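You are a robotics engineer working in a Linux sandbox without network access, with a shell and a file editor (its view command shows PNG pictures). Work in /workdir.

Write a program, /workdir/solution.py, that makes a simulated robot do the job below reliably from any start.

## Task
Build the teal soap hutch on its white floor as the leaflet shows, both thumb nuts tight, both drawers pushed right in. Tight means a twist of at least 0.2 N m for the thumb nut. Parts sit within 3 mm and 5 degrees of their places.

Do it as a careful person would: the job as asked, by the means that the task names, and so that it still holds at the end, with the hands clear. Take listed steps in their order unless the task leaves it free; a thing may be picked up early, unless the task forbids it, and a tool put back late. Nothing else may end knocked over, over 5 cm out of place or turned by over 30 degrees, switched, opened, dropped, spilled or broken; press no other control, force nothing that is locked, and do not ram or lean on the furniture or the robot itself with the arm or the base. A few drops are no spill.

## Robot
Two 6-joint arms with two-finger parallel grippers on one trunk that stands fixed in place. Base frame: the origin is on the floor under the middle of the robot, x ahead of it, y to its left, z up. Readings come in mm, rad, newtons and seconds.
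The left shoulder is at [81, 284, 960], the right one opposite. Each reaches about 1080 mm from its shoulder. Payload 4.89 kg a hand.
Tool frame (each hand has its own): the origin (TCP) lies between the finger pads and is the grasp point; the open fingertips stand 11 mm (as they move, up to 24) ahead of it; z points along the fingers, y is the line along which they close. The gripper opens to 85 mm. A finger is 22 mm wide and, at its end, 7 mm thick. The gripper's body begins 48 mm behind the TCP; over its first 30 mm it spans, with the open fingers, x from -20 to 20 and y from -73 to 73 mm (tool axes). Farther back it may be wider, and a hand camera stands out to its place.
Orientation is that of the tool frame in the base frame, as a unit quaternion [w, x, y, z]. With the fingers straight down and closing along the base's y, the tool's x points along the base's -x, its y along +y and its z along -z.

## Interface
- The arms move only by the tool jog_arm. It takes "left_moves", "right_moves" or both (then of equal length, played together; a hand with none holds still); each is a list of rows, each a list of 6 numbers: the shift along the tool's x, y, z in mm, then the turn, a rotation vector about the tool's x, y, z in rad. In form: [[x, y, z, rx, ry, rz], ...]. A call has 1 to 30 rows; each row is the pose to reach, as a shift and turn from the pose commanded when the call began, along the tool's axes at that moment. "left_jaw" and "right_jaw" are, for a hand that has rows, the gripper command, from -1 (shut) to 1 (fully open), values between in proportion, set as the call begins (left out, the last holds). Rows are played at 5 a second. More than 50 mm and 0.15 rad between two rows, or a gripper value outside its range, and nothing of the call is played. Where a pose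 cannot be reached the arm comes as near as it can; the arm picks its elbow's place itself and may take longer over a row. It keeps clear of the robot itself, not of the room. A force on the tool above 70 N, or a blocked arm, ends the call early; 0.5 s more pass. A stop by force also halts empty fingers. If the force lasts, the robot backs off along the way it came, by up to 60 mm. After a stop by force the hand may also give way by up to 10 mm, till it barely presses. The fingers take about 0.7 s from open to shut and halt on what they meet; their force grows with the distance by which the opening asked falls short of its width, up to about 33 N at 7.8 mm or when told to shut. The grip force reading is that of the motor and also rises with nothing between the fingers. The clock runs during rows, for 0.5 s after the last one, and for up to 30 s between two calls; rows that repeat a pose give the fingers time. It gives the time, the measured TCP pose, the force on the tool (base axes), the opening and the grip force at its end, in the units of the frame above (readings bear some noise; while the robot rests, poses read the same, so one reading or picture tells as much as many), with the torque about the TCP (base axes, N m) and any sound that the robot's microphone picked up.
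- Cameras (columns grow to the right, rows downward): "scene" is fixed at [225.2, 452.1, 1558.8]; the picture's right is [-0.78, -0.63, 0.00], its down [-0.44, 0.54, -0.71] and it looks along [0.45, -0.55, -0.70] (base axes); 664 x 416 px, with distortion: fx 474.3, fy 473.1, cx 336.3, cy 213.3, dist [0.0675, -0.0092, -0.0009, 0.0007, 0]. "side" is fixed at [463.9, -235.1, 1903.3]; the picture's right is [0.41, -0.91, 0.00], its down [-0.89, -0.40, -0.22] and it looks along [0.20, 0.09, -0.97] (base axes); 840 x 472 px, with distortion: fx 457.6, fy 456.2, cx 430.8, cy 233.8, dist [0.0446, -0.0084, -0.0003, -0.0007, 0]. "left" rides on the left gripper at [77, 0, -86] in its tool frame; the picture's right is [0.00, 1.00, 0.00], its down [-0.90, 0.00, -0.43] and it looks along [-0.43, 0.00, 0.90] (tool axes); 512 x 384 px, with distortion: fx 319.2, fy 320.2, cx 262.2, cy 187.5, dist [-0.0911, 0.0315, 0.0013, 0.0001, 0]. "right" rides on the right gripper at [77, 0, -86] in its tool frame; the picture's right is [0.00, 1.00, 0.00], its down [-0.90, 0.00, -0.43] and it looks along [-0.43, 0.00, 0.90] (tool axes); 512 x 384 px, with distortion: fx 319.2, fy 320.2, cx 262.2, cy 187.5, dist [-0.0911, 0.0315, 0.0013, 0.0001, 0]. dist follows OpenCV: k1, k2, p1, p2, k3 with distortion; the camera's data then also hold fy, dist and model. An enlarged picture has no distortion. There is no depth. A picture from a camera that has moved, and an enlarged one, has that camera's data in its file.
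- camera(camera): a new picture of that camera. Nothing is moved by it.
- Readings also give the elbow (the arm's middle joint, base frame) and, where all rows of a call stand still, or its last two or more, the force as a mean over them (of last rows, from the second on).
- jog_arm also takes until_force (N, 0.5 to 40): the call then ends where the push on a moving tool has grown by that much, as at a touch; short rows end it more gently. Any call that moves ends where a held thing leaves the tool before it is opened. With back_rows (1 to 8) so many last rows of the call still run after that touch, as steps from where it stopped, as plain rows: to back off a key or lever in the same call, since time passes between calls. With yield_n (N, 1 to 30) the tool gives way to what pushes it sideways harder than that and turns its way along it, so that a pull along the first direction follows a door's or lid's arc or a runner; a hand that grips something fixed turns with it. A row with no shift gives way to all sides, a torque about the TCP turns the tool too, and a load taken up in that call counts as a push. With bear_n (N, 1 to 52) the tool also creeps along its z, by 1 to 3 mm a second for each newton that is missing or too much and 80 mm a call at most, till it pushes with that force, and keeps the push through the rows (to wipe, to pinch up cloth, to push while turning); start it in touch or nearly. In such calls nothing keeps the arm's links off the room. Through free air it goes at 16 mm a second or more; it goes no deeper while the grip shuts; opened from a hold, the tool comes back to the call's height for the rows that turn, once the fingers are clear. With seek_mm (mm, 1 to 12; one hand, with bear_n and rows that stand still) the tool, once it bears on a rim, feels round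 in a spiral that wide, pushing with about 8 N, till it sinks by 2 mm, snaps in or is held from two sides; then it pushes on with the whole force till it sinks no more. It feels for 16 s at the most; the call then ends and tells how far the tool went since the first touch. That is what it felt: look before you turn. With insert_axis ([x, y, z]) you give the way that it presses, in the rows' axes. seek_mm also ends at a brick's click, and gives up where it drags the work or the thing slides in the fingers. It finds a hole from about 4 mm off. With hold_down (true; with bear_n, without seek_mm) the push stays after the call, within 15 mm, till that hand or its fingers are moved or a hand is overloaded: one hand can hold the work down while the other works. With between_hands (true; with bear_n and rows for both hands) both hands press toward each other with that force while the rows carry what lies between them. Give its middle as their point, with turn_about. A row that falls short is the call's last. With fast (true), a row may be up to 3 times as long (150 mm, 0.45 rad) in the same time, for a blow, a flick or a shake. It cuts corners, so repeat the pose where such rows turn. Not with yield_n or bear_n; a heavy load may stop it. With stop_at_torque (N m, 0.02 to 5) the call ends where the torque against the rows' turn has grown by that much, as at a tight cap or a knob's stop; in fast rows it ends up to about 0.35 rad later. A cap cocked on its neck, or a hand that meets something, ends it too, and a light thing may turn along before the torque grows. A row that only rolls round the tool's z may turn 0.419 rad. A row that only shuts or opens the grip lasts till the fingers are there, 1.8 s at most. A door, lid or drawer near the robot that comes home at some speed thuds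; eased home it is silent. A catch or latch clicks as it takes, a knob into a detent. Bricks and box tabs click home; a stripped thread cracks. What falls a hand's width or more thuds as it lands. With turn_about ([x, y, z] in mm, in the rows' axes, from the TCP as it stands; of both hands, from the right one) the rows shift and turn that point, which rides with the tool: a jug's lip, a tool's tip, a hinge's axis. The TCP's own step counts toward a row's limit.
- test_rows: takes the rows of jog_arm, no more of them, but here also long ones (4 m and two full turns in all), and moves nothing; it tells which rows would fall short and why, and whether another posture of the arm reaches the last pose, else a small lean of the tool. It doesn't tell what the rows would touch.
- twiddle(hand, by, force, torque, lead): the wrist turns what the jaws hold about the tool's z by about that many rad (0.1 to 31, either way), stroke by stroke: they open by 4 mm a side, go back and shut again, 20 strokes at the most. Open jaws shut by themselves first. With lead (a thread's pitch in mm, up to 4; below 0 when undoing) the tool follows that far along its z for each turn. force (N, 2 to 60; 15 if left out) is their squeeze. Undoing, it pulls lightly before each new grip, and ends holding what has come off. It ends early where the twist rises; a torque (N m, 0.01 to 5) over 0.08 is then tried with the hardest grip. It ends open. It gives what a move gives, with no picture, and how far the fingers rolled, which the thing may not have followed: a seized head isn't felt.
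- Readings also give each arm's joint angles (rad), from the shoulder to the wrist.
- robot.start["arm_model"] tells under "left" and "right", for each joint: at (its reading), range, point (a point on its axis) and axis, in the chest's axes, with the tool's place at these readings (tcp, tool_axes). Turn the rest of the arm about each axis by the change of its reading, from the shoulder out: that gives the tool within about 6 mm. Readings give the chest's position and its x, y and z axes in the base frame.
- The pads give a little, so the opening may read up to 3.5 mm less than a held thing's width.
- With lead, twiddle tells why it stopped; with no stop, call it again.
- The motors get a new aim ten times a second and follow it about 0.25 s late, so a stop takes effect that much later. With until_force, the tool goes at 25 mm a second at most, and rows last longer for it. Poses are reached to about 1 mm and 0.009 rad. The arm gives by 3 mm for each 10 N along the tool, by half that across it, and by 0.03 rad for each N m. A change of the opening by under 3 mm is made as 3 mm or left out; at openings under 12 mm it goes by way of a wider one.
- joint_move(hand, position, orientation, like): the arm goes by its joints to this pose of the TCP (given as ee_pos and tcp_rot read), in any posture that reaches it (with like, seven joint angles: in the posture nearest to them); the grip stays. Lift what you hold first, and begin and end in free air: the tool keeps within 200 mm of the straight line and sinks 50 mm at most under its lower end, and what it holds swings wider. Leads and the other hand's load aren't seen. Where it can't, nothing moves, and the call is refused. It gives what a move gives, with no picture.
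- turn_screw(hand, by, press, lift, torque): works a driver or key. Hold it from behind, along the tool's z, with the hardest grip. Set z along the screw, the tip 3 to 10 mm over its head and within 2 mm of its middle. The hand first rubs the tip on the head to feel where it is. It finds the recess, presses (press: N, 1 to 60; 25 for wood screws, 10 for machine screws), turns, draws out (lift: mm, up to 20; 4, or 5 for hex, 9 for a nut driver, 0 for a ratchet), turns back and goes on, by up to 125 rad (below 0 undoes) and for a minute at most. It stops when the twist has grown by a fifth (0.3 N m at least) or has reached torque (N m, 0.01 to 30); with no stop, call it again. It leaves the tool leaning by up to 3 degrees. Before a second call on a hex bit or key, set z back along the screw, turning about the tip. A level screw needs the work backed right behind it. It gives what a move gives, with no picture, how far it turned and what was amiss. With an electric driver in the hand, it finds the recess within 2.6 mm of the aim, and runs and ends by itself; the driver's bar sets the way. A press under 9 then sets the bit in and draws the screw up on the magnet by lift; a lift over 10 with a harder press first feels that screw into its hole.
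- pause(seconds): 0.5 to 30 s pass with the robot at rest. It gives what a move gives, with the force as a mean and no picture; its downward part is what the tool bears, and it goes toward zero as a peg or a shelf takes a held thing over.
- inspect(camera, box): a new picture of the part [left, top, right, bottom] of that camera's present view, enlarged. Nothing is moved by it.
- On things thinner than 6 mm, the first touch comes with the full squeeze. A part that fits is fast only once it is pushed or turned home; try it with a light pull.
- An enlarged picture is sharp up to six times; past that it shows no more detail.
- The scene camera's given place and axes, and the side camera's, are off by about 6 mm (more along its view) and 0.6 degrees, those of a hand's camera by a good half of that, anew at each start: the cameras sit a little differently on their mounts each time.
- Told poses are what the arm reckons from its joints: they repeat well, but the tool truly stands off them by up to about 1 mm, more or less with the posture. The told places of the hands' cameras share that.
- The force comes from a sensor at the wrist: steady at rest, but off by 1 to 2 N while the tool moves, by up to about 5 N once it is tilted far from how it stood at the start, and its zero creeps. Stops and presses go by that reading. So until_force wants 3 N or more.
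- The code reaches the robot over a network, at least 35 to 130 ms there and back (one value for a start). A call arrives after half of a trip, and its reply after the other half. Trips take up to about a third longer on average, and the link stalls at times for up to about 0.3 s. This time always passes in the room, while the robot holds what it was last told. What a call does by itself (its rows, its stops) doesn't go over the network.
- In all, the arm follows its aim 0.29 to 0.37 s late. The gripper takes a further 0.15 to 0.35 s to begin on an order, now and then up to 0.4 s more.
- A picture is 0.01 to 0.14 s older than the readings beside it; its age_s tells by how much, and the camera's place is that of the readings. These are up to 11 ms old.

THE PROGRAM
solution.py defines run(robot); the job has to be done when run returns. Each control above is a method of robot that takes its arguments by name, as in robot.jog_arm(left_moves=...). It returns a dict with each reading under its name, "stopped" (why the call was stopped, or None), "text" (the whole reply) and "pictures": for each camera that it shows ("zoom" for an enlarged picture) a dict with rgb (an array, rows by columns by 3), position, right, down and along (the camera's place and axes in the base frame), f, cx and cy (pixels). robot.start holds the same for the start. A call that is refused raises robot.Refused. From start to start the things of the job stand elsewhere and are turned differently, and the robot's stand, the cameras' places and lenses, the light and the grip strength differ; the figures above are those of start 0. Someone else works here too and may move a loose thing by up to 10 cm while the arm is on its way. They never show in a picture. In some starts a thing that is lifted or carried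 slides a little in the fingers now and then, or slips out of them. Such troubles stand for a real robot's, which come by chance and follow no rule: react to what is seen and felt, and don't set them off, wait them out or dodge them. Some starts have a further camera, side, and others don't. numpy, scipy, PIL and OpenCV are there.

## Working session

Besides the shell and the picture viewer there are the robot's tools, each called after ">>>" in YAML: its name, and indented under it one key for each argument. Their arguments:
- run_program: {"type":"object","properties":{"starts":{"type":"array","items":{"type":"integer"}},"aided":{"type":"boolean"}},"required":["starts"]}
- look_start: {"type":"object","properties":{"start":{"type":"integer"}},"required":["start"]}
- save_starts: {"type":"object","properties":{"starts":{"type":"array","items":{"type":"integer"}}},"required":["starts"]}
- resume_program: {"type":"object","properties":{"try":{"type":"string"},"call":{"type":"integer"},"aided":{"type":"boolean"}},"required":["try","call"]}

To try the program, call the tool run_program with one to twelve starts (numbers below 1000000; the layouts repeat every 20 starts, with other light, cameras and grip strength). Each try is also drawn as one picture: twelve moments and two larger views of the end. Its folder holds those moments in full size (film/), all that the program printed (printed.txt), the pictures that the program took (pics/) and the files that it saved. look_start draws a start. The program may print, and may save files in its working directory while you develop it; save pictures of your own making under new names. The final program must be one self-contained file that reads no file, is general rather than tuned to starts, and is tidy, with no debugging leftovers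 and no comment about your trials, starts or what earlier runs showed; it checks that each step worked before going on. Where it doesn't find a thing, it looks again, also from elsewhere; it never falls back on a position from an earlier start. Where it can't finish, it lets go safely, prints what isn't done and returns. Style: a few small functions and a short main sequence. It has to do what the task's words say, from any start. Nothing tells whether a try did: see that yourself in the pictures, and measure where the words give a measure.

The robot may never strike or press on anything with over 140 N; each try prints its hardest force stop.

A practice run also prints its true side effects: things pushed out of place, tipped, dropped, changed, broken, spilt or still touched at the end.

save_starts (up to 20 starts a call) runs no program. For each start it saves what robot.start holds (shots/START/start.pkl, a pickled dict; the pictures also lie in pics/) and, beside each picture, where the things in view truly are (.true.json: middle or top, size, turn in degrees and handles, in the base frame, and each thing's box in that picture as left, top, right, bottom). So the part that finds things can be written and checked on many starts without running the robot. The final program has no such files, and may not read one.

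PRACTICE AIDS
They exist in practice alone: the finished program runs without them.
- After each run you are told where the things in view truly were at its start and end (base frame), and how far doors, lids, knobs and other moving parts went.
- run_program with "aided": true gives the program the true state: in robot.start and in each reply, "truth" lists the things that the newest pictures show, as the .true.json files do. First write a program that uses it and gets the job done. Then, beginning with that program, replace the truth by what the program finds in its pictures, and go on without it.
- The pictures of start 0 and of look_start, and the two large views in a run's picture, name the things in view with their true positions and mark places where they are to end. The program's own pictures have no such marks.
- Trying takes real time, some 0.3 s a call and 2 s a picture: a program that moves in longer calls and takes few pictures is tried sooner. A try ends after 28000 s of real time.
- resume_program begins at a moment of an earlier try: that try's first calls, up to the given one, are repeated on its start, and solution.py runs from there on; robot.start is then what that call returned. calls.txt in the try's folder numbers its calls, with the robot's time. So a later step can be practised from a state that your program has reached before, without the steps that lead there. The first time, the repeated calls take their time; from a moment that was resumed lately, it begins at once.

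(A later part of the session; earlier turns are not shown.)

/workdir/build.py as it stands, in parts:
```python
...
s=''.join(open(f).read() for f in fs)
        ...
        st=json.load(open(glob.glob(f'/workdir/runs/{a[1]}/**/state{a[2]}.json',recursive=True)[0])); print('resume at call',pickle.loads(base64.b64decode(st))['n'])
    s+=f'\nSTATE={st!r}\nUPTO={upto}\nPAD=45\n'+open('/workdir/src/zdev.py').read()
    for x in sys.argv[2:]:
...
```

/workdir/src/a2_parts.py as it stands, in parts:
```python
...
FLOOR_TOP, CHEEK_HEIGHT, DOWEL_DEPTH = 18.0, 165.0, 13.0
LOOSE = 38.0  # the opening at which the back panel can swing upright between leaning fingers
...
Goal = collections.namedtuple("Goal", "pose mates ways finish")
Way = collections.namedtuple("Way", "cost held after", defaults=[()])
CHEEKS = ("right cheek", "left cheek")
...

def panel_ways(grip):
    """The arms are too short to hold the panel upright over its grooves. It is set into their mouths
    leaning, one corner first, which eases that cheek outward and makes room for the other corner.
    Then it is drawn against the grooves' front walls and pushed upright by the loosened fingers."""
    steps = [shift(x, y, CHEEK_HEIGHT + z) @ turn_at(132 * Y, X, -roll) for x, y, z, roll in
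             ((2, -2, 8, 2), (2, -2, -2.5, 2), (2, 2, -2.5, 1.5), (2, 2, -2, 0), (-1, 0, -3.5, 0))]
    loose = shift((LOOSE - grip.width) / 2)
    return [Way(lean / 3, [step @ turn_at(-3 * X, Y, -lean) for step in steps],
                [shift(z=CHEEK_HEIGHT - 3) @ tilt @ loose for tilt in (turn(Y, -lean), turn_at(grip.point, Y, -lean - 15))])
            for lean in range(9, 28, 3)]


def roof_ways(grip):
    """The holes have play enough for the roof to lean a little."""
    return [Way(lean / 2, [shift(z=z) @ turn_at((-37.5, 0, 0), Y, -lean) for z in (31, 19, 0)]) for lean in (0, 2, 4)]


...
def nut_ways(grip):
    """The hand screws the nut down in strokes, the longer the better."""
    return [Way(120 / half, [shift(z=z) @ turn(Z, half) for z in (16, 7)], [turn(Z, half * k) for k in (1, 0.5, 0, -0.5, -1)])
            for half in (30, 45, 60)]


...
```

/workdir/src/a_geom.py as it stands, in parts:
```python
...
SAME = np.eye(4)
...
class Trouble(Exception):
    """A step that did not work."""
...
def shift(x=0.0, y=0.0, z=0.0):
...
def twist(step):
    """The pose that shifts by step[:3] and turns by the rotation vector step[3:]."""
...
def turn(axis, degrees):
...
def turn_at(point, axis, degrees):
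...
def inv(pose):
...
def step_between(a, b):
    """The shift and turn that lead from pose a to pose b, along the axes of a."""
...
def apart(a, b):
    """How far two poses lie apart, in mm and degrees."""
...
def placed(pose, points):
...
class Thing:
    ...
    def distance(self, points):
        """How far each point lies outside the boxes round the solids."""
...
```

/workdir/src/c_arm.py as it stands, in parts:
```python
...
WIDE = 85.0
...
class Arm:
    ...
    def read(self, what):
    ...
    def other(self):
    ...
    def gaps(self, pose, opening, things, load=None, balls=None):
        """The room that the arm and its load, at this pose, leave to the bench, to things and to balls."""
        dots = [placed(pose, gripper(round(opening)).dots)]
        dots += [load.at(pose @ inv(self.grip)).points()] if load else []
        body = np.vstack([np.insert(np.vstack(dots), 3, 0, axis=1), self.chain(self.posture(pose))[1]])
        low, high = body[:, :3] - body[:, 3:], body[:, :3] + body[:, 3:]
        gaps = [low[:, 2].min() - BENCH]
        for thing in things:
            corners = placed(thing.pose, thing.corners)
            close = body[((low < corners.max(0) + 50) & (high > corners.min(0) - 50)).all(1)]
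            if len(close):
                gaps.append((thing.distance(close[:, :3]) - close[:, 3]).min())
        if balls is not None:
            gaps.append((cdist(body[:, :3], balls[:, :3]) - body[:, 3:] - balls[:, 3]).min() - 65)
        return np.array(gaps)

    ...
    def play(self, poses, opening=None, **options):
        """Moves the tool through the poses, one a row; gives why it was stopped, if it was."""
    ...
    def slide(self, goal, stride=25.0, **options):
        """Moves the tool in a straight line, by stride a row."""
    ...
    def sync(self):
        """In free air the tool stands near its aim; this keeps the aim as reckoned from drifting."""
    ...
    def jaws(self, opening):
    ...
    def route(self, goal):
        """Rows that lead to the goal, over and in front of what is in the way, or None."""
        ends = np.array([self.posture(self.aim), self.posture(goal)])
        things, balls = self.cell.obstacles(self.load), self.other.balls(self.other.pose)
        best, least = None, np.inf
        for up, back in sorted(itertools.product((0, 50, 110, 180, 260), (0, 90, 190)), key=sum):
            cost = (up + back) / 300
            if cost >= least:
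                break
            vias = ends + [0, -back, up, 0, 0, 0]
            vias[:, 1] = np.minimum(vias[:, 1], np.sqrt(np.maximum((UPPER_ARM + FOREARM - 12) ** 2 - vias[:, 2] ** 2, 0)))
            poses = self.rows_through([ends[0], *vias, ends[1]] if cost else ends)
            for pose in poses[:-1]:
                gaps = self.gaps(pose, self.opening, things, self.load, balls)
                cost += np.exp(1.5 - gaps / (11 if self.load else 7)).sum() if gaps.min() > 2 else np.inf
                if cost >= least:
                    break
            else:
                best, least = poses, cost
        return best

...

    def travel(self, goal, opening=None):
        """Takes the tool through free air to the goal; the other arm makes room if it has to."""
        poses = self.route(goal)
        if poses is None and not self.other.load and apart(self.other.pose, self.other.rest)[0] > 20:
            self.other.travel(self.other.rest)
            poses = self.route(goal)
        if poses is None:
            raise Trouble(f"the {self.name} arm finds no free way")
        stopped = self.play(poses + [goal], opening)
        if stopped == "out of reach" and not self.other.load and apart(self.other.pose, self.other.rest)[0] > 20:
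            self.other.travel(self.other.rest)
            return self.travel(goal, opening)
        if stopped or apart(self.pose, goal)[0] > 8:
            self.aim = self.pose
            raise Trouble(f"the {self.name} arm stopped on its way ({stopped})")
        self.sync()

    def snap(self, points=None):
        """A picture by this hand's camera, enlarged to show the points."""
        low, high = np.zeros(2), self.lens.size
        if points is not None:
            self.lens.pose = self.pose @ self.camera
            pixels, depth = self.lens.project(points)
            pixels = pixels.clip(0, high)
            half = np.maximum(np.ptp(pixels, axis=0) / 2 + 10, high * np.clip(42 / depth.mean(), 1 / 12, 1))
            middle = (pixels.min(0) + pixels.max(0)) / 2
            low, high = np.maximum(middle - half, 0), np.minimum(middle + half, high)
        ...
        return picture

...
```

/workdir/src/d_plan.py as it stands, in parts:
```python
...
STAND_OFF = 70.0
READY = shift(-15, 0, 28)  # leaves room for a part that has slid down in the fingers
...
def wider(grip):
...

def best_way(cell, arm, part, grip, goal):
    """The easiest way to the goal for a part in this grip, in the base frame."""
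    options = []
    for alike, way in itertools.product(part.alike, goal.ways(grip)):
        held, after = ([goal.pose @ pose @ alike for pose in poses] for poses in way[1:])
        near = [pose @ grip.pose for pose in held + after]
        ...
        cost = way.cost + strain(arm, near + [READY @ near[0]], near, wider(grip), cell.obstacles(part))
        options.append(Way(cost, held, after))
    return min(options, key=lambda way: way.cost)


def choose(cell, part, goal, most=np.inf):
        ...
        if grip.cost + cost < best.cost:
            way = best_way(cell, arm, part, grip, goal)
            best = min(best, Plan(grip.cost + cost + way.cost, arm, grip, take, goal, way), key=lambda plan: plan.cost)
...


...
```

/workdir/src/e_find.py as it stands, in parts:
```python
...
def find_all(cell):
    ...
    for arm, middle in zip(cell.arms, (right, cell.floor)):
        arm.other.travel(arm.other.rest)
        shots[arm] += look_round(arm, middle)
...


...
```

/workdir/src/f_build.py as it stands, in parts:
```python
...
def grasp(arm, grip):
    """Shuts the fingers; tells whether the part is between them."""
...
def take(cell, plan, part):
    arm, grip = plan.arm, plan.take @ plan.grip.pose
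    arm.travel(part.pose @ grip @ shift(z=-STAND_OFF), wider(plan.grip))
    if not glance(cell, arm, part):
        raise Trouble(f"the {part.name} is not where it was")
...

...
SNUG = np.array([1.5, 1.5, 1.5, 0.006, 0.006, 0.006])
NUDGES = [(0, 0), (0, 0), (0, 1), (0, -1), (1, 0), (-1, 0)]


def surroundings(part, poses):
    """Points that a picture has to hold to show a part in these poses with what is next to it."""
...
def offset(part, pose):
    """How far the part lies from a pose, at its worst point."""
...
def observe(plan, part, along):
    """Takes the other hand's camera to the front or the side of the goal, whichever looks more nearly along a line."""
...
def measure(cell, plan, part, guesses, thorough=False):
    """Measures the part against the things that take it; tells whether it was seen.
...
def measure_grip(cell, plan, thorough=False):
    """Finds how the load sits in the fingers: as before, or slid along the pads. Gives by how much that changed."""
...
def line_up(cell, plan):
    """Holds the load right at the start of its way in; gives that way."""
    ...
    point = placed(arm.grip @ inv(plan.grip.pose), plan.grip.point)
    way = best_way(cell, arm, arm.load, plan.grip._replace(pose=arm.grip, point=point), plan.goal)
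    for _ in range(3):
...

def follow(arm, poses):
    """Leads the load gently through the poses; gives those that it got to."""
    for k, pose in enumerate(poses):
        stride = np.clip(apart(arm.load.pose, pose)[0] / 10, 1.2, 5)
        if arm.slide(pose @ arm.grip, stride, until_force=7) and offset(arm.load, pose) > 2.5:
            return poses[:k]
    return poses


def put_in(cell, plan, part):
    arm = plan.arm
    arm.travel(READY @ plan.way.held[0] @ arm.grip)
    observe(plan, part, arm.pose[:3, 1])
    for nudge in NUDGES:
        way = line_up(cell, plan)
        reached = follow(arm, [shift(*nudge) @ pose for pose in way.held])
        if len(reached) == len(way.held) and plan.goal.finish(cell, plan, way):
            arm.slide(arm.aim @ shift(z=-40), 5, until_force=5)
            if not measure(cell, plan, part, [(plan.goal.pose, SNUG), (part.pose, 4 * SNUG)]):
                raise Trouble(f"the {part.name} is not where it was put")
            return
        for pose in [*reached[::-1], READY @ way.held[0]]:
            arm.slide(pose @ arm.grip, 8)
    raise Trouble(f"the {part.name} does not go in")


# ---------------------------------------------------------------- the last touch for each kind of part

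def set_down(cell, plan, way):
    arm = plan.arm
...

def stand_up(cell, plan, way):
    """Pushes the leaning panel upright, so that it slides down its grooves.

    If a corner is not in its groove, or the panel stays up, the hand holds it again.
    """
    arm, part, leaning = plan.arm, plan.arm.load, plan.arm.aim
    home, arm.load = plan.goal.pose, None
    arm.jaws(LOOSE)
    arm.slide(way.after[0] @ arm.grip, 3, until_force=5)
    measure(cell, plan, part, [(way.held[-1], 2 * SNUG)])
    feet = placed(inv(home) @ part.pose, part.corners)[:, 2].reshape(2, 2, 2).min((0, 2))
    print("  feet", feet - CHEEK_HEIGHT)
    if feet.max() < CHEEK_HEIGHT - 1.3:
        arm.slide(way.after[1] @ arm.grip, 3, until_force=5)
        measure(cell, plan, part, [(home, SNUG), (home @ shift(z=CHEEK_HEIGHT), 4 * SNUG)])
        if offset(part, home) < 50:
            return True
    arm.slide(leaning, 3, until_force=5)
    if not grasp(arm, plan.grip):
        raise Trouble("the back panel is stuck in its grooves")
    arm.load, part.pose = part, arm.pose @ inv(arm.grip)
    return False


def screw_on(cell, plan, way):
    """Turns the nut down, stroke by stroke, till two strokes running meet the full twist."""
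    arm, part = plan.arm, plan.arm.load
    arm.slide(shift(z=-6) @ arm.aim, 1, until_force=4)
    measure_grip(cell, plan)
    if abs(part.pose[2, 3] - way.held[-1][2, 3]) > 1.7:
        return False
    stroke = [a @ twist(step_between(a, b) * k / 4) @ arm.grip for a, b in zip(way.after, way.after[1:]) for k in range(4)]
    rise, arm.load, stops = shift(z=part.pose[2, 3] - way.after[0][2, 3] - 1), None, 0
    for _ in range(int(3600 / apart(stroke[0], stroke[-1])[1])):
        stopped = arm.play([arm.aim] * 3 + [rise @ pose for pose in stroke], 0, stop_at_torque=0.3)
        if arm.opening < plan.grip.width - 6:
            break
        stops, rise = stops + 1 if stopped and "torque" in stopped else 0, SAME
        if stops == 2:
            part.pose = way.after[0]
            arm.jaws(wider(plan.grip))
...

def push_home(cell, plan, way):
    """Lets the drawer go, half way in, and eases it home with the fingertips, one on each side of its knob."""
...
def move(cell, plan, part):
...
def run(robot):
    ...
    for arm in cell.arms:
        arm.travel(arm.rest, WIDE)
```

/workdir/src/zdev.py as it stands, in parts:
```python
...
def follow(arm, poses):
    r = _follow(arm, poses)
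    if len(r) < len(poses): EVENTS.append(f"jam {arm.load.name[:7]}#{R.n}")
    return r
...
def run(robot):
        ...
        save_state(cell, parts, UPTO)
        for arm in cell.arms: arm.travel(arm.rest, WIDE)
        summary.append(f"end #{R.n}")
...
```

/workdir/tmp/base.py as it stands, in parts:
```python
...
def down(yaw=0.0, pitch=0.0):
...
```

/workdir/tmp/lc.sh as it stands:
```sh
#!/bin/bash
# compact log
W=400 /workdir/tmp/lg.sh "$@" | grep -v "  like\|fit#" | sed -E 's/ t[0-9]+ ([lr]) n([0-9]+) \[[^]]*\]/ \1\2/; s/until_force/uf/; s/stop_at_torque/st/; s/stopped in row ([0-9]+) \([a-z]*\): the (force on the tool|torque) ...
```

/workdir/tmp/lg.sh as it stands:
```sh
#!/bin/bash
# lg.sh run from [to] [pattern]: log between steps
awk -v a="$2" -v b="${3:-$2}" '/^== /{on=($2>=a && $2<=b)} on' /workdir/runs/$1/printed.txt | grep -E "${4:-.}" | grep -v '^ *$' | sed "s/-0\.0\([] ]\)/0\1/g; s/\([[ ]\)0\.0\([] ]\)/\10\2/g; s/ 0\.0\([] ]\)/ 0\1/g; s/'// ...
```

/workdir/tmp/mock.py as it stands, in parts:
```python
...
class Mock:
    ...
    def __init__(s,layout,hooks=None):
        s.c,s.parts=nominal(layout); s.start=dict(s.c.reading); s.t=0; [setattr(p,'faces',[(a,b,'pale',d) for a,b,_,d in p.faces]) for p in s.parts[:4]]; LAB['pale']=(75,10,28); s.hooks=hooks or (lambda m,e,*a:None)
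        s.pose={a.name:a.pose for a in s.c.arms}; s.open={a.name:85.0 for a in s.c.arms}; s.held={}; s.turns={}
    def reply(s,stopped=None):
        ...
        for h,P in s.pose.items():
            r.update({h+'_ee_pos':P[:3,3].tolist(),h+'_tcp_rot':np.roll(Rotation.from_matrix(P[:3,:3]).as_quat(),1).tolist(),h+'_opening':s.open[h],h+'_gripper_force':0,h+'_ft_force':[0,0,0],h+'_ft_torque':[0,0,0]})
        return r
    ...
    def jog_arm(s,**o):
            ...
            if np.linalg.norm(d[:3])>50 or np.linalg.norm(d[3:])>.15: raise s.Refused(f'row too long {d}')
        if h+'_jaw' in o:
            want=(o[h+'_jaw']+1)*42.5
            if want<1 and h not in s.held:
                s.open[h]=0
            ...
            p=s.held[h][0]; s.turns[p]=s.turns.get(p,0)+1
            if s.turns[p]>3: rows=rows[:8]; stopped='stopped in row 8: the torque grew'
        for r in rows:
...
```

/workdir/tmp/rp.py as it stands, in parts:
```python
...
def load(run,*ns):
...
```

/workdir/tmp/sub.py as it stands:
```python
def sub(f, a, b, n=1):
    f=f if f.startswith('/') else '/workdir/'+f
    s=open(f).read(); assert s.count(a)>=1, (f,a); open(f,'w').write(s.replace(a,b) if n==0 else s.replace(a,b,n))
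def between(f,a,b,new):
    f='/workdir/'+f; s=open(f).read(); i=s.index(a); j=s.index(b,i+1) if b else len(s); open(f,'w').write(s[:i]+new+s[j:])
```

```bash
cd /workdir; cp -r src tmp/src_v2; cd tmp; cat > e1.py <<'EOF'
from sub import *
between('src/a2_parts.py','def panel_ways(grip):','def roof_ways', '''def panel_ways(grip):
    """The arms are too short to hold the panel upright over its grooves. It is set into their mouths
    leaning, drawn against their front walls and pushed upright by the loosened fingers."""
    steps = [shift(x, 0, CHEEK_HEIGHT + z) for x, z in ((2, 8), (2, -2), (-1, -3.5))]
    loose = shift((LOOSE - grip.width) / 2)
    return [Way(lean / 3, [step @ turn_at(-3 * X, Y, -lean) for step in steps],
                [shift(z=CHEEK_HEIGHT - 3) @ tilt @ loose for tilt in (turn(Y, -lean), turn_at(grip.point, Y, -lean - 15))])
            for lean in range(9, 28, 3)]


''')
sub('src/a2_parts.py','for z in (16, 7)]','for z in (16, 6.5)]')
sub('src/c_arm.py','''            if len(close):
                gaps.append((thing.distance(close[:, :3]) - close[:, 3]).min())
''','''            gaps.append((thing.distance(close[:, :3]) - close[:, 3]).min() if len(close) else np.inf)
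''')
sub('src/c_arm.py','''        best, least = None, np.inf
''','''        needed = np.minimum(self.gaps(self.aim, self.opening, things, self.load, balls) - 0.5, 2)
        best, least = None, np.inf
''')
sub('src/c_arm.py','if gaps.min() > 2 else np.inf','if (gaps > needed).all() else np.inf')
between('src/c_arm.py','    def travel(self','    def snap(','''    def travel(self, goal, opening=None):
        """Takes the tool through free air to the goal; the other arm makes room if it has to."""
        poses = self.route(goal)
        stopped = self.play(poses + [goal], opening) if poses else "no free way"
        if stopped in ("no free way", "out of reach") and not self.other.load and self.other.park():
            return self.travel(goal, opening)
        if not stopped and apart(self.pose, goal)[0] > 4:
            self.aim = self.pose
            stopped = self.slide(goal, 5)
        if stopped:
            raise Trouble(f"the {self.name} arm did not get there: {stopped}")
        self.sync()

    def park(self):
        """Takes the arm out of the way; tells whether it had to move."""
        if apart(self.pose, self.rest)[0] < 20 or not self.route(self.rest):
            return False
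        self.travel(self.rest, WIDE)
        return True

''')
sub('src/e_find.py','arm.other.travel(arm.other.rest)','arm.other.park()')
sub('src/d_plan.py','''def best_way(cell, arm, part, grip, goal):
    """The easiest way to the goal for a part in this grip, in the base frame."""
    options = []
    for alike, way in itertools.product(part.alike, goal.ways(grip)):''','''def best_way(cell, arm, part, grip, goal, turns):
    """The easiest way to the goal, in the base frame, for a part in this grip and turned by one of the turns."""
    options = []
    for alike, way in itertools.product(turns, goal.ways(grip)):''')
sub('src/d_plan.py','options.append(Way(cost, held, after))','options.append(Way(cost, held, after, alike))')
sub('src/d_plan.py','way = best_way(cell, arm, part, grip, goal)','way = best_way(cell, arm, part, grip, goal, part.alike)')
sub('src/a2_parts.py','"cost held after", defaults=[()])','"cost held after turn", defaults=[(), SAME])')
f='src/f_build.py'
sub(f,'point=point), plan.goal)','point=point), plan.goal, [plan.way.turn])')
sub(f,'''    arm.travel(part.pose @ grip @ shift(z=-STAND_OFF), wider(plan.grip))
''','''    arm.other.park()
    arm.travel(part.pose @ grip @ shift(z=-STAND_OFF), wider(plan.grip))
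''')
between(f,'def follow(arm','# ---------------------------------------------------------------- the last touch','''def follow(arm, poses):
    """Leads the load gently through the poses; tells whether it got to the last, and gives the way back."""
    back = []
    for pose in poses:
        back.insert(0, arm.aim)
        stride = np.clip(apart(arm.load.pose, pose)[0] / 10, 1.2, 5)
        if arm.slide(pose @ arm.grip, stride, until_force=7) and offset(arm.load, pose) > 2.5:
            return False, back
    return True, back


def put_in(cell, plan, part):
    arm = plan.arm
    arm.travel(READY @ plan.way.held[0] @ arm.grip)
    observe(plan, part, arm.pose[:3, 1])
    for nudge in NUDGES:
        way = line_up(cell, plan)
        arrived, back = follow(arm, [shift(*nudge) @ pose for pose in way.held])
        if arrived and plan.goal.finish(cell, plan, way):
            arm.slide(arm.aim @ shift(z=-40), 5, until_force=5)
            if not measure(cell, plan, part, [(plan.goal.pose, SNUG), (part.pose, 4 * SNUG)]):
                raise Trouble(f"the {part.name} is not where it was put")
            return
        for pose in [*back, READY @ back[-1]]:
            arm.slide(pose, 8)
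    raise Trouble(f"the {part.name} does not go in")


''')
between(f,'def stand_up(','def push_home','''def stand_up(cell, plan, way):
    """Once both its corners are seen in the grooves, pushes the leaning panel upright, so that it slides down."""
    arm, part, home = plan.arm, plan.arm.load, plan.goal.pose
    upright = [pose @ arm.grip for pose in way.after]
    measure_grip(cell, plan)
    feet = placed(inv(home) @ part.pose, part.corners)[:, 2].reshape(2, 2, 2).min((0, 2))
    print("  feet", feet - CHEEK_HEIGHT)
    if feet.max() > CHEEK_HEIGHT - 1.6:
        return False
    leaning, arm.load = arm.aim, None
    arm.jaws(wider(plan.grip) - 4)
    arm.slide(upright[0], 4, opening=LOOSE)
    arm.slide(upright[1], 3, until_force=5)
    measure(cell, plan, part, [(home, SNUG), (home @ shift(z=CHEEK_HEIGHT), 4 * SNUG)])
    if offset(part, home) < 50:
        return True
    arm.slide(leaning, 3, until_force=5)
    if not grasp(arm, plan.grip):
        raise Trouble("the back panel is stuck in its grooves")
    arm.load, part.pose = part, arm.pose @ inv(arm.grip)
    return False


def felt_twist(arm, centre):
    """The twist that the wrist feels about the upright line through the centre."""
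    lever = (arm.pose[:3, 3] - centre) / 1000
    return arm.read("ft_torque")[2] + np.cross(lever, arm.read("ft_force"))[2]


def wind(plan, stroke):
    """Grips the nut, turns it by one stroke and lets go; gives the twist that it took at the end."""
    arm, centre = plan.arm, plan.goal.pose[:3, 3]
    if not grasp(arm, plan.grip):
        raise Trouble("the fingers missed the thumb nut")
    slack = felt_twist(arm, centre)
    if arm.play(stroke, stop_at_torque=0.3):
        for _ in range(6):
            if felt_twist(arm, centre) - slack < 0.45:
                arm.play([turn_at(centre, Z, -2.5) @ arm.aim] * 3)
    held = felt_twist(arm, centre)
    arm.jaws(wider(plan.grip))
    print("  twist", round(held - felt_twist(arm, centre), 2))
    return held - felt_twist(arm, centre)


def screw_on(cell, plan, way):
    """Turns the nut down stroke by stroke, slowly once it nears the roof, till it is tight."""
    arm, part = plan.arm, plan.arm.load
    arm.slide(shift(z=-6) @ arm.aim, 1, until_force=4)
    measure_grip(cell, plan)
    height = part.pose[2, 3] - plan.goal.pose[2, 3]
    if height > 8.2:
        return False
    stroke = [a @ twist(step_between(a, b) * k / 7) @ arm.grip for a, b in zip(way.after, way.after[1:]) for k in range(7)]
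    arm.load, fall = None, PITCH * apart(stroke[0], stroke[-1])[1] / 360
    for count in range(int(12 / fall)):
        lift = shift(z=0 if count else height - 1)
        if wind(plan, [lift @ pose for pose in stroke[1::2 if count * fall < height - 1.5 else 1]]) > TIGHT:
            part.pose = plan.goal.pose
            return True
        here = min(range(len(stroke)), key=lambda k: apart(stroke[k], arm.aim)[1])
        arm.slide(stroke[here], 5)
        arm.play([*stroke[here:0:-2], stroke[0]])
        arm.sync()
    raise Trouble("the thumb nut does not get tight")


''')
sub(f,"NUDGES = [(0, 0), (0, 0), (0, 1), (0, -1), (1, 0), (-1, 0)]\n","NUDGES = [(0, 0), (0, 0), (0, 1), (0, -1), (1, 0), (-1, 0)]\nPITCH = 1.0\nTIGHT = 0.3  # N m; the 0.2 that are asked for, and a margin for the sensor's noise\n")
sub(f,"        arm.travel(arm.rest, WIDE)","        arm.park()")
z='src/zdev.py'
sub(z,'''    if len(r) < len(poses): EVENTS''','''    if not r[0]: EVENTS''')
sub(z,"for arm in cell.arms: arm.travel(arm.rest, WIDE)","for arm in cell.arms: arm.park()")
EOF
python e1.py; cd ..; python build.py dev; grep -n "best_way" tmp/*.py | head
```

```text
1492 lines
tmp/e1.py:45:sub('src/d_plan.py','''def best_way(cell, arm, part, grip, goal):
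tmp/e1.py:48:    for alike, way in itertools.product(part.alike, goal.ways(grip)):''','''def best_way(cell, arm, part, grip, goal, turns):
tmp/e1.py:53:sub('src/d_plan.py','way = best_way(cell, arm, part, grip, goal)','way = best_way(cell, arm, part, grip, goal, part.alike)')
tmp/old_solution_2219.py:802:def best_way(cell, arm, part, grip):
tmp/old_solution_2219.py:819:            more, way = best_way(cell, arm, part, grip)
tmp/st.py:16:        print(arm.name,[ (t.name,round(arm.gaps(pose,wider(g),[t])[-1],1)) for t in c.obstacles() if arm.gaps(pose,wider(g),[t])[-1]<12], best_take(c,arm,p,g)[0], best_way(c,arm,p,g,p.home).cost)
tmp/t1.py:11:    t=best_take(c,a,p,g)[0]; w=best_way(c,a,p,g,p.home).cost
```

```bash
cd /workdir; cd tmp; cat > e2.py <<'EOF'
from sub import *
f='src/f_build.py'
between(f,'    stroke = [a @ twist(step_between(a, b) * k / 7)','    raise Trouble("the thumb nut does not get tight")','''    span, arm.load = apart(way.after[0], way.after[-1])[1], None
    stroke = [way.after[0] @ turn(Z, -angle) @ arm.grip for angle in np.linspace(0, span, 31)]
    for sunk in np.arange(0, 12, PITCH * span / 360):
        lift = shift(z=0 if sunk else height - 1)
        if wind(plan, [lift @ pose for pose in (stroke[2::2] if sunk < height - 1.5 else stroke[1:])]) > TIGHT:
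            part.pose = plan.goal.pose
            return True
        here = min(range(len(stroke)), key=lambda k: apart(stroke[k], arm.aim)[1])
        arm.slide(stroke[here], 5)
        arm.play([*stroke[here:0:-2], stroke[0]])
        arm.sync()
''')
m='tmp/mock.py'
sub(m,"h+'_ft_torque':[0,0,0]})","h+'_ft_torque':[0,0,0.5*(h in s.held and s.turns.get(s.held[h][0],0)>3 and s.tight)]})")
sub(m,"s.held={}; s.turns={}","s.held={}; s.turns={}; s.tight=False")
sub(m,"        if h+'_jaw' in o:\n","        if h+'_jaw' in o:\n            s.tight=False\n")
sub(m,"if s.turns[p]>3: rows=rows[:8];","if s.turns[p]>3: s.tight=True; rows=rows[:8];")
EOF
python e2.py; cd ..; python build.py dev; sed -n '/^def screw_on/,/^def push_home/p' src/f_build.py; cd tmp; OMP_NUM_THREADS=1 PYTHONHASHSEED=1 python mock.py 7 > m.txt; tail -3 m.txt | cut -c1-400
```

```text
1492 lines
def screw_on(cell, plan, way):
    """Turns the nut down stroke by stroke, slowly once it nears the roof, till it is tight."""
    arm, part = plan.arm, plan.arm.load
    arm.slide(shift(z=-6) @ arm.aim, 1, until_force=4)
    measure_grip(cell, plan)
    height = part.pose[2, 3] - plan.goal.pose[2, 3]
    if height > 8.2:
        return False
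    span, arm.load = apart(way.after[0], way.after[-1])[1], None
    stroke = [way.after[0] @ turn(Z, -angle) @ arm.grip for angle in np.linspace(0, span, 31)]
    for sunk in np.arange(0, 12, PITCH * span / 360):
        lift = shift(z=0 if sunk else height - 1)
        if wind(plan, [lift @ pose for pose in (stroke[2::2] if sunk < height - 1.5 else stroke[1:])]) > TIGHT:
            part.pose = plan.goal.pose
            return True
        here = min(range(len(stroke)), key=lambda k: apart(stroke[k], arm.aim)[1])
        arm.slide(stroke[here], 5)
        arm.play([*stroke[here:0:-2], stroke[0]])
        arm.sync()
    raise Trouble("the thumb nut does not get tight")


def push_home(cell, plan, way):
ValueError: too many values to unpack (expected 2)
 |  real 64s
TRUE [220.4, 248.7, 278.7, 310.0, 415.2, 215.8, 552.2, 354.4, 395.7, 491.0, 325.8, 307.4, 240.8, 585.6]
```

```bash
cd /workdir; sed -i 's/for poses in way\[1:\])/for poses in (way.held, way.after))/' src/d_plan.py; python build.py dev; cd tmp; OMP_NUM_THREADS=1 PYTHONHASHSEED=1 python mock.py 7 > m.txt; tail -3 m.txt | cut -c1-400
```

```text
1492 lines
                                                                                                                                                                                                                                                                                                                                                                                                                
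0#26:0.0 1#49:0.0 2#73:0.0 3#97:0.0 4#121:0.0 5#145:0.0 6#169:0.0 7#200:0.0 8#227:0.0 9#251:0.0 10#276:0.0 11#319:0.0 12#362:0.0 13#392:0.0 end #424 |  real 162s
TRUE [0.0, 0.0, 0.0, 0.0, 0.0, 0.0, 0.0, 0.0, 0.0, 0.0, 0.0, 0.0, 0.0, 0.0]
```

```bash
cd /workdir; python build.py dev 14 023_start52 10
```

```text
resume at call 304
1492 lines
```

>>> resume_program:
  try: "023_start52"
  call: 304
  aided: true

```text
start 52: the program ran to its end; ended at 1533 s after 345 calls; force stops 0; side effects: none; picture: runs/024_start52/film.png
truly, at the start (base frame, mm): hutch dowel middle [700.0, 229.0, 762.0], turned -90.0 degrees; hutch dowel middle [700.0, 193.0, 762.0], turned -90.0 degrees; hutch dowel middle [700.0, 157.0, 762.0], turned -90.0 degrees; hutch dowel middle [700.0, 121.0, 762.0], turned -90.0 degrees; left cheek middle [880.0, 166.0, 840.0], turned -90.0 degrees; right cheek middle [880.0, 104.0, 840.0], turned -90.0 degrees; back panel middle [885.0, 235.0, 826.0], turned 0.0 degrees; divided shelf middle [949.0, -495.0, 761.0], turned -89.0 degrees; token drawer middle [751.0, -415.0, 765.0], turned -95.0 degrees; token drawer middle [749.0, -607.0, 765.0], turned -83.0 degrees; gallery rod middle [895.0, 35.0, 769.0], turned 0.0 degrees; hutch roof middle [759.0, -180.0, 761.0], turned -89.0 degrees; thumb nut middle [679.0, -73.0, 748.0], turned -81.0 degrees; thumb nut middle [756.0, 114.0, 748.0], turned 13.0 degrees; hutch floor middle [900.0, -180.0, 755.0], turned -90.0 degrees
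truly, at the end (base frame, mm): hutch dowel middle [847.0, -46.0, 763.0], turned -116.0 degrees; hutch dowel middle [942.0, -46.0, 764.0], turned -154.0 degrees; hutch dowel middle [846.0, -315.0, 763.0], turned -93.0 degrees; hutch dowel middle [941.0, -316.0, 763.0], turned -178.0 degrees; left cheek middle [902.0, -50.0, 853.0], turned -91.0 degrees; right cheek middle [902.0, -312.0, 853.0], turned -90.0 degrees; back panel middle [976.0, -182.0, 839.0], turned 90.0 degrees; divided shelf middle [895.0, -181.0, 839.0], turned -90.0 degrees; token drawer middle [887.0, -115.0, 783.0], turned -90.0 degrees; token drawer middle [888.0, -246.0, 783.0], turned -90.0 degrees; gallery rod middle [842.0, -182.0, 850.0], turned 90.0 degrees; hutch roof middle [949.0, -181.0, 944.0], turned -90.0 degrees; thumb nut middle [937.0, -316.0, 946.0], turned -52.0 degrees; thumb nut middle [937.0, -47.0, 946.0], turned 51.0 degrees
                                                                                                                                                                                                                                                                                                                                                                                                                                                                                                                                                                                                                                                                                                                                                                                                                                                                                                                                                                                                                                                                                                                                                                                                                                                                                                                                                                                                                                                                                                                      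                                                                                                                                                                                                                                                                                                                                                                                                                                                                                                                                                                                                                                                                                                                                                                                                                                                        
10#304:0.0 11#426:0.0 12#578:0.0 FAILED #649   File "solution.py", line 1009, in find
    raise Trouble(f"the {thing.name} was not found")
<run_path>.Trouble: the drawer was not found
 | rec drawer#640 real 1945s
```

```bash
cd /workdir; W=175 tmp/lc.sh 024_start52 10 11 | grep -E "twist|plan|meas|STOP" | tr '\n' ' ' | sed -E 's/ +/ /g; s/twist //g' | cut -c1-3000; echo; W=175 tmp/lc.sh 024_start52 10 10 | tail -16;  W=175 tmp/lc.sh 024_start52 11 11 | tail -16; W=190 tmp/lc.sh 024_start52 12 13
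```

```text
plan nut: right cost 6.4 pt [0 0 4] tilt 40 lean 0 2.1s meas#315 nut held err [-1.4 -0.2 -0.2] rel [0.7 -0.5 -0.1] tilt 1 yaw -21.0 [-12.7 2.5 43.5 -0.3 -0.2 60.0] meas#320 nut held err [0.1 -0.2 0] rel [2.2 -0.4 0.2] tilt 0 yaw -21.0 [0.9 0.6 15.8 -0.2 -0.3 60.0] #323 r7 {uf: 4} -> [928.4 -323.1 973.1] F[1.1 0.7 1.9] T[-0.21 -0.08 -0.11] o26.8 STOP5 meas#325 nut held err [0.1 0.7 0.1] rel [1.7 0.4 0.3] tilt 0 yaw -21.0 [0.8 0.5 5.9 0.2 -0.2 60.0] 0.05 0.07 0.02 0.04 0.06 0.01 0.02 0.03 0.04 -0.01 0.03 0.07 0.06 0.02 0.06 0.05 -0.01 0.1 #417 r30 {st: 0.3} -> [923.8 -319.7 967.5] F[1.4 -0.2 -0.1] T[-0.11 -0.06 -0.41] o25.2 STOP11 0.45 meas#426 nut free err [-0.9 1.1 0.2] rel [0.7 0.8 0.3] tilt 0 yaw -52.0 [-0.2 -0.2 -0.1 0 -0.1 0] plan nut: right cost 7.9 pt [0 0 4] tilt 40 lean 0 1.6s meas#438 nut held err [-1.6 -0.2 -0.9] rel [0 -0.5 -0.8] tilt 0 yaw 74.0 [-15.1 1.6 42.8 0.3 0 60.1] meas#443 nut held err [-2.1 0.7 -1.0] rel [-0.5 0.4 -0.9] tilt 0 yaw 80.0 [0.5 1.7 15.7 1.0 -1.4 60.0] #446 r7 {uf: 4} -> [929.2 -54.2 973.3] F[0.5 0.8 1.9] T[-0.15 0.05 -0.07] o25.2 STOP6 meas#448 nut held err [-2.5 0.2 -0.2] rel [-0.9 -0.1 -0.1] tilt 0 yaw 80.0 [0 0 5.5 0.4 -0.2 60.1] 0.08 -0.0 0.02 0.02 0.05 0.08 0.03 0.05 0.05 0.02 0.03 0.05 0.09 -0.01 0.04 0.01 0.05 0.03 0.03 0.09 0.03 0.08 0.03 0.2 #570 r30 {st: 0.3} -> [926.3 -51.6 967.8] F[0.6 0.7 -0.1] T[-0.13 0.03 -0.36] o25.2 STOP9 0.48 meas#578 nut free err [-1.5 1.9 0.4] rel [0.1 0.7 0.5] tilt 0 yaw 51.0 [0.3 -0.3 0.1 0.2 -1.6 0.1] 

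#412 r30 {st: 0.3} -> [927.5 -306.8 967.2] F[2.1 0 -2.6] T[-0.39 -0.25 0.10] o26.8
#413 r3 {jaw: -0.04} -> [927.5 -306.8 966.9] F[-0.7 0.6 -2.7] T[-0.36 -0.22 -0.02] o40.8
twist 0.1
#414 r1  -> [927.5 -306.8 967.0] F[-0.9 1.0 -2.6] T[-0.39 -0.25 -0.01] o40.8
#415 r16  -> [927.2 -323.3 967.5] F[0.1 0.5 0.8] T[-0.15 0.03 -0.07] o40.8
#416 r3 {jaw: -1.0} -> [927.7 -323.8 967.8] F[2.2 -0.2 0.8] T[-0.16 -0.02 -0.11] o26.8
#417 r30 {st: 0.3} -> [923.8 -319.7 967.5] F[1.4 -0.2 -0.1] T[-0.11 -0.06 -0.41] o25.2 STOP11
#418 r3  -> [923.7 -319.6 967.4] F[0 0.4 0.1] T[-0.15 -0.03 0.19] o25.2
#419 r3  -> [923.6 -319.3 967.4] F[1.1 0.3 -0.6] T[-0.06 -0.23 0.19] o25.2
#420 r3  -> [923.5 -319.0 967.4] F[0.5 -0.4 -0.6] T[-0.04 -0.15 0.30] o25.2
#421 r3  -> [923.4 -318.6 967.4] F[0.1 0.9 -0.4] T[-0.13 -0.19 0.34] o25.2
#422 r3  -> [923.1 -317.9 967.2] F[1.2 0.3 -0.5] T[-0.10 -0.17 0.37] o25.2
#423 r3 {jaw: -0.04} -> [923.1 -317.8 967.2] F[-0.4 0.2 -0.8] T[-0.09 -0.14 -0.08] o41.6
twist 0.45
#424 r9 {uf: 5} -> [897.8 -324.4 998.2] F[-0.2 0.5 -0.7] T[-0.11 -0.12 -0.12] o41.6
meas#426 nut free err [-0.9 1.1 0.2] rel [0.7 0.8 0.3] tilt 0 yaw -52.0 [-0.2 -0.2 -0.1 0 -0.1 0]
#564 r3 {jaw: -1.0} -> [929.1 -54.1 968.3] F[0.2 1.1 0.2] T[-0.11 0.01 -0.06] o25.2
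#565 r30 {st: 0.3} -> [924.4 -42.2 968.0] F[4.5 1.6 -0.6] T[-0.30 -0.17 0.08] o25.2
#566 r3 {jaw: -0.04} -> [924.0 -42.2 968.2] F[-0.1 1.2 -3.0] T[-0.37 -0.24 -0.13] o41.6
twist 0.2
#567 r1  -> [924.0 -42.2 968.2] F[-0.2 1.0 -2.7] T[-0.34 -0.23 -0.11] o41.6
#568 r16  -> [929.2 -54.4 967.3] F[-0.3 0.8 0.2] T[-0.14 -0.07 -0.11] o41.6
#569 r3 {jaw: -1.0} -> [929.0 -54.2 967.6] F[-0.6 1.5 0.8] T[-0.11 -0.05 -0.08] o25.2
#570 r30 {st: 0.3} -> [926.3 -51.6 967.8] F[0.6 0.7 -0.1] T[-0.13 0.03 -0.36] o25.2 STOP9
#571 r3  -> [926.1 -51.4 967.8] F[0.1 0.3 -0.4] T[-0.08 -0.06 0.18] o25.2
#572 r3  -> [925.9 -51.1 967.8] F[0.2 -0.4 0.2] T[-0.16 0.06 0.24] o25.2
#573 r3  -> [925.8 -50.9 967.9] F[-0.3 0.4 0] T[-0.08 -0.09 0.26] o25.2
#574 r3  -> [925.7 -50.6 967.8] F[0.7 0.6 -0.4] T[-0.07 -0.18 0.36] o25.2
#575 r3 {jaw: -0.04} -> [925.7 -50.5 967.9] F[-0.1 0.7 -0.3] T[-0.14 -0.07 -0.11] o41.2
twist 0.48
#576 r9 {uf: 5} -> [903.2 -62.4 998.8] F[0.1 0.5 -0.1] T[-0.12 0.01 -0.11] o41.6
meas#578 nut free err [-1.5 1.9 0.4] rel [0.1 0.7 0.5] tilt 0 yaw 51.0 [0.3 -0.3 0.1 0.2 -1.6 0.1]
== 12 drawer from call 578
plan drawer: right cost 1.2 pt [-72 25 24] tilt 0 lean 0 0.2s
#579 l11 {jaw: 1.0} -> [430.2 469.8 1160.5] F[0.8 0.8 -0.3] T[-0.10 0.11 -0.02] o85.0
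#580 r18 {jaw: -0.46} -> [691.1 -386.2 857.9] F[0.1 -0.1 -0.7] T[0.01 -0.01 0.01] o23.2
#581 r2  -> [687.5 -382.3 857.9] F[0.4 0.3 -0.8] T[-0.04 0.04 0.01] o23.2
#583 r1  -> [687.0 -381.9 836.5] F[0.3 -0.2 -0.9] T[0.03 0.03 0.00] o23.2
#584 r10 {uf: 8} -> [687.2 -381.8 788.7] F[-0.1 0.4 -0.7] T[-0.04 -0.03 -0.01] o23.2
#585 r3 {jaw: -1.0} -> [687.1 -381.8 788.9] F[0 0.5 -0.9] T[-0.13 -0.05 0.01] o8.8
#586 r3  -> [687.0 -381.7 818.5] F[0.2 0.2 -2.4] T[0.02 0.11 -0.03] o8.8
#587 r15  -> [640.4 -88.0 838.1] F[-0.2 0.5 -2.0] T[-0.07 0.03 0.01] o8.8
#588 l18 {jaw: 1.0} -> [273.6 26.1 1083.7] F[0.2 1.8 -1.1] T[-0.23 -0.09 -0.16] o85.0
meas#590 drawer held err [-2.7 0.5 0.6] rel [-1.1 -0.8 0.8] tilt 0 yaw -90.0 [-179.7 -0.4 32.1 0.9 0 0]
#591 r5  -> [657.0 -87.0 808.8] F[0.1 0.6 -2.7] T[-0.07 0.10 -0.01] o8.8
#594 l30 {jaw: 1.0} -> [800.2 113.7 1001.0] F[-0.7 -0.8 -0.2] T[0.06 -0.10 0.02] o85.0
#595 l1 {jaw: 1.0} -> [800.3 113.8 1000.8] F[-0.6 -0.8 0.1] T[0.07 -0.10 0.02] o85.0
meas#596 drawer held err [-1.1 0 0.3] rel [0.5 -1.3 0.5] tilt 0 yaw -90.0 [-162.1 -0.3 2.8 -0.1 0 -0.3]
#597 r2 {uf: 7} -> [656.0 -86.6 809.2] F[0.1 0.8 -2.7] T[-0.09 0.10 -0.02] o8.8
#598 r11 {uf: 7} -> [683.9 -87.5 809.2] F[-0.3 0.5 -2.3] T[-0.07 0.05 0.01] o8.8
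#599 r15 {uf: 7} -> [758.8 -87.0 808.8] F[-0.5 -0.8 -2.7] T[-0.04 0.12 -0.15] o8.8
#600 r3 {uf: 7} -> [759.0 -87.4 806.4] F[1.0 -0.5 -1.9] T[0.01 0.14 -0.12] o8.8
#601 r12 {uf: 4} -> [759.0 -87.4 806.2] F[0.4 0 -0.3] T[0.05 0.04 -0.10] o8.8 STOP4
#602 r3 {jaw: -0.46} -> [759.1 -87.5 806.2] F[0.7 0.5 -1.0] T[-0.08 0.10 -0.01] o23.2
#603 r5  -> [759.5 -87.4 851.4] F[0.1 0.4 -1.4] T[-0.09 0.00 -0.02] o23.2
#604 r25 {jaw: -0.06} -> [699.8 -113.9 813.4] F[-0.3 0.7 -1.8] T[-0.20 -0.29 -0.16] o40.0
#605 r3  -> [717.6 -113.8 803.7] F[0.2 1.2 -1.7] T[-0.23 -0.23 -0.21] o40.0
#606 r24 {uf: 8} -> [787.9 -113.8 804.1] F[-1.1 1.1 -2.1] T[-0.23 -0.38 -0.22] o40.0
#607 r14 {uf: 8} -> [793.7 -113.5 803.3] F[-1.3 1.2 -2.3] T[-0.24 -0.38 -0.26] o40.0 STOP10
#608 r8 {uf: 5} -> [758.9 -113.8 823.7] F[0.4 1.0 -2.9] T[-0.19 -0.37 -0.21] o40.0
meas#610 drawer free err [-2.7 1.9 0.1] rel [0.6 1.0 0.3] tilt 0 yaw -90.0 [2.4 0.9 0.6 -0.1 0 0.4]
== 13 drawer from call 610
plan drawer: right cost 1.1 pt [-72 25 24] tilt 0 lean 0 0.1s
#611 l19 {jaw: 1.0} -> [429.6 469.3 1160.9] F[0.6 0.4 -0.1] T[-0.05 0.07 -0.02] o85.0
#612 r24 {jaw: -0.46} -> [681.0 -588.8 859.7] F[0.3 0.2 -1.2] T[-0.05 0.03 -0.02] o23.2
#614 r1  -> [680.7 -591.1 837.6] F[0.6 0.7 -1.1] T[-0.14 0.07 0.01] o23.2
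#615 r10 {uf: 8} -> [680.9 -590.6 790.0] F[-0.1 0.6 -1.3] T[-0.11 -0.04 0.00] o23.2
#616 r3 {jaw: -1.0} -> [680.9 -590.6 790.1] F[0.3 0.9 -0.7] T[-0.30 -0.01 0.05] o8.8
#617 r3  -> [680.6 -590.2 819.6] F[0.5 0.7 -2.9] T[-0.09 0.18 -0.01] o8.8
#618 r17  -> [640.3 -220.8 839.0] F[-0.5 0.4 -2.5] T[-0.04 0.00 0.00] o8.8
#619 l21 {jaw: 1.0} -> [460.0 -53.3 1013.9] F[-0.2 1.6 -0.5] T[-0.21 -0.08 -0.11] o85.0
meas#621 drawer held err [-1.2 -0.2 0] rel [2.1 -1.2 0.2] tilt 1 yaw -90.0 [-179.2 0.1 31.5 0.1 0.3 0.2]
#622 r5  -> [656.2 -221.5 810.1] F[0.1 0.6 -2.3] T[-0.09 0.11 -0.01] o8.8
#625 l16 {jaw: 1.0} -> [741.4 -25.2 1000.2] F[-0.5 0 -0.1] T[-0.02 -0.07 0.01] o85.0
meas#626 drawer held err [-2.1 0.1 0.3] rel [1.2 -0.9 0.5] tilt 1 yaw -90.0 [-163.0 -0.6 2.7 0 0.2 0.1]
#627 r1 {uf: 7} -> [656.2 -221.5 810.1] F[0 0.8 -2.3] T[-0.06 0.11 -0.01] o8.8
#628 r11 {uf: 7} -> [684.0 -221.0 810.4] F[0 0.8 -2.1] T[-0.13 0.08 -0.02] o8.8
#629 r16 {uf: 7} -> [759.0 -221.1 810.0] F[-0.6 0.7 -1.9] T[-0.09 -0.01 -0.01] o8.8
#630 r3 {uf: 7} -> [758.9 -221.2 808.1] F[0 0.7 -0.4] T[-0.03 0.02 0.00] o8.8
#631 r12 {uf: 4} -> [758.9 -221.3 807.7] F[0.3 0.6 -1.1] T[-0.02 0.05 -0.01] o8.8 STOP4
#632 r3 {jaw: -0.46} -> [758.8 -221.2 807.9] F[0.4 0.6 -0.7] T[-0.10 0.04 0.01] o23.2
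#633 r5  -> [758.8 -221.0 852.7] F[0.3 0.7 -1.1] T[-0.12 0.02 -0.04] o23.2
#634 r24 {jaw: -0.06} -> [700.4 -245.6 814.1] F[-0.4 1.5 -2.3] T[-0.25 -0.35 -0.26] o40.0
#635 r2  -> [717.5 -246.1 803.4] F[0 1.3 -2.1] T[-0.26 -0.29 -0.23] o40.0
#636 r24 {uf: 8} -> [787.0 -245.4 803.4] F[-0.4 0.7 -1.4] T[-0.22 -0.25 -0.18] o40.0
#637 r14 {uf: 8} -> [793.9 -245.8 803.4] F[-0.6 1.2 -2.3] T[-0.24 -0.37 -0.24] o40.0 STOP10
#638 r8 {uf: 5} -> [758.8 -245.4 823.0] F[0.3 1.5 -2.2] T[-0.25 -0.30 -0.25] o40.0
meas#640 drawer free err [-3.4 -2.6 -0.3] rel [0.6 -3.8 -0.1] tilt 0 yaw -90.0 [2.8 -3.2 0.2 0 0 -0.9]
plan drawer: None 0.1s
no hand gets at the drawer
#641 r9 {uf: 5} -> [720.5 -245.2 845.7] F[0 1.2 -2.2] T[-0.21 -0.32 -0.22] o40.0
#642 l14 {jaw: 1.0} -> [612.8 330.2 1158.6] F[0.5 1.1 -0.5] T[-0.15 0.04 -0.04] o85.0
#643 r13 {jaw: 1.0} -> [613.8 -259.2 1160.2] F[-0.2 1.1 -1.2] T[-0.18 -0.09 -0.07] o85.0
#646 r10 {jaw: 1.0} -> [613.3 -559.4 1159.8] F[0.2 0.9 -1.2] T[-0.15 -0.01 -0.05] o85.0
#647 l11 {jaw: 1.0} -> [613.0 30.3 1159.4] F[0.7 1.3 0.2] T[-0.19 0.10 -0.05] o85.0
cands drawer: 0.08@[693 391 740]-90 0.08@[1057 397 740]-90 0.06@[751 -757 740]90
truth [([887.0, -115.0, 783.0], -90.0, 0), ([888.0, -246.0, 783.0], -90.0, 0)] mine [884.6 -248.6 782.7]
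10#304:0.0 11#426:0.0 12#578:0.0 FAILED #649   File "solution.py", line 1009, in find
raise Trouble(f"the {thing.name} was not found")
<run_path>.Trouble: the drawer was not found
| rec drawer#640 real 1945s
```

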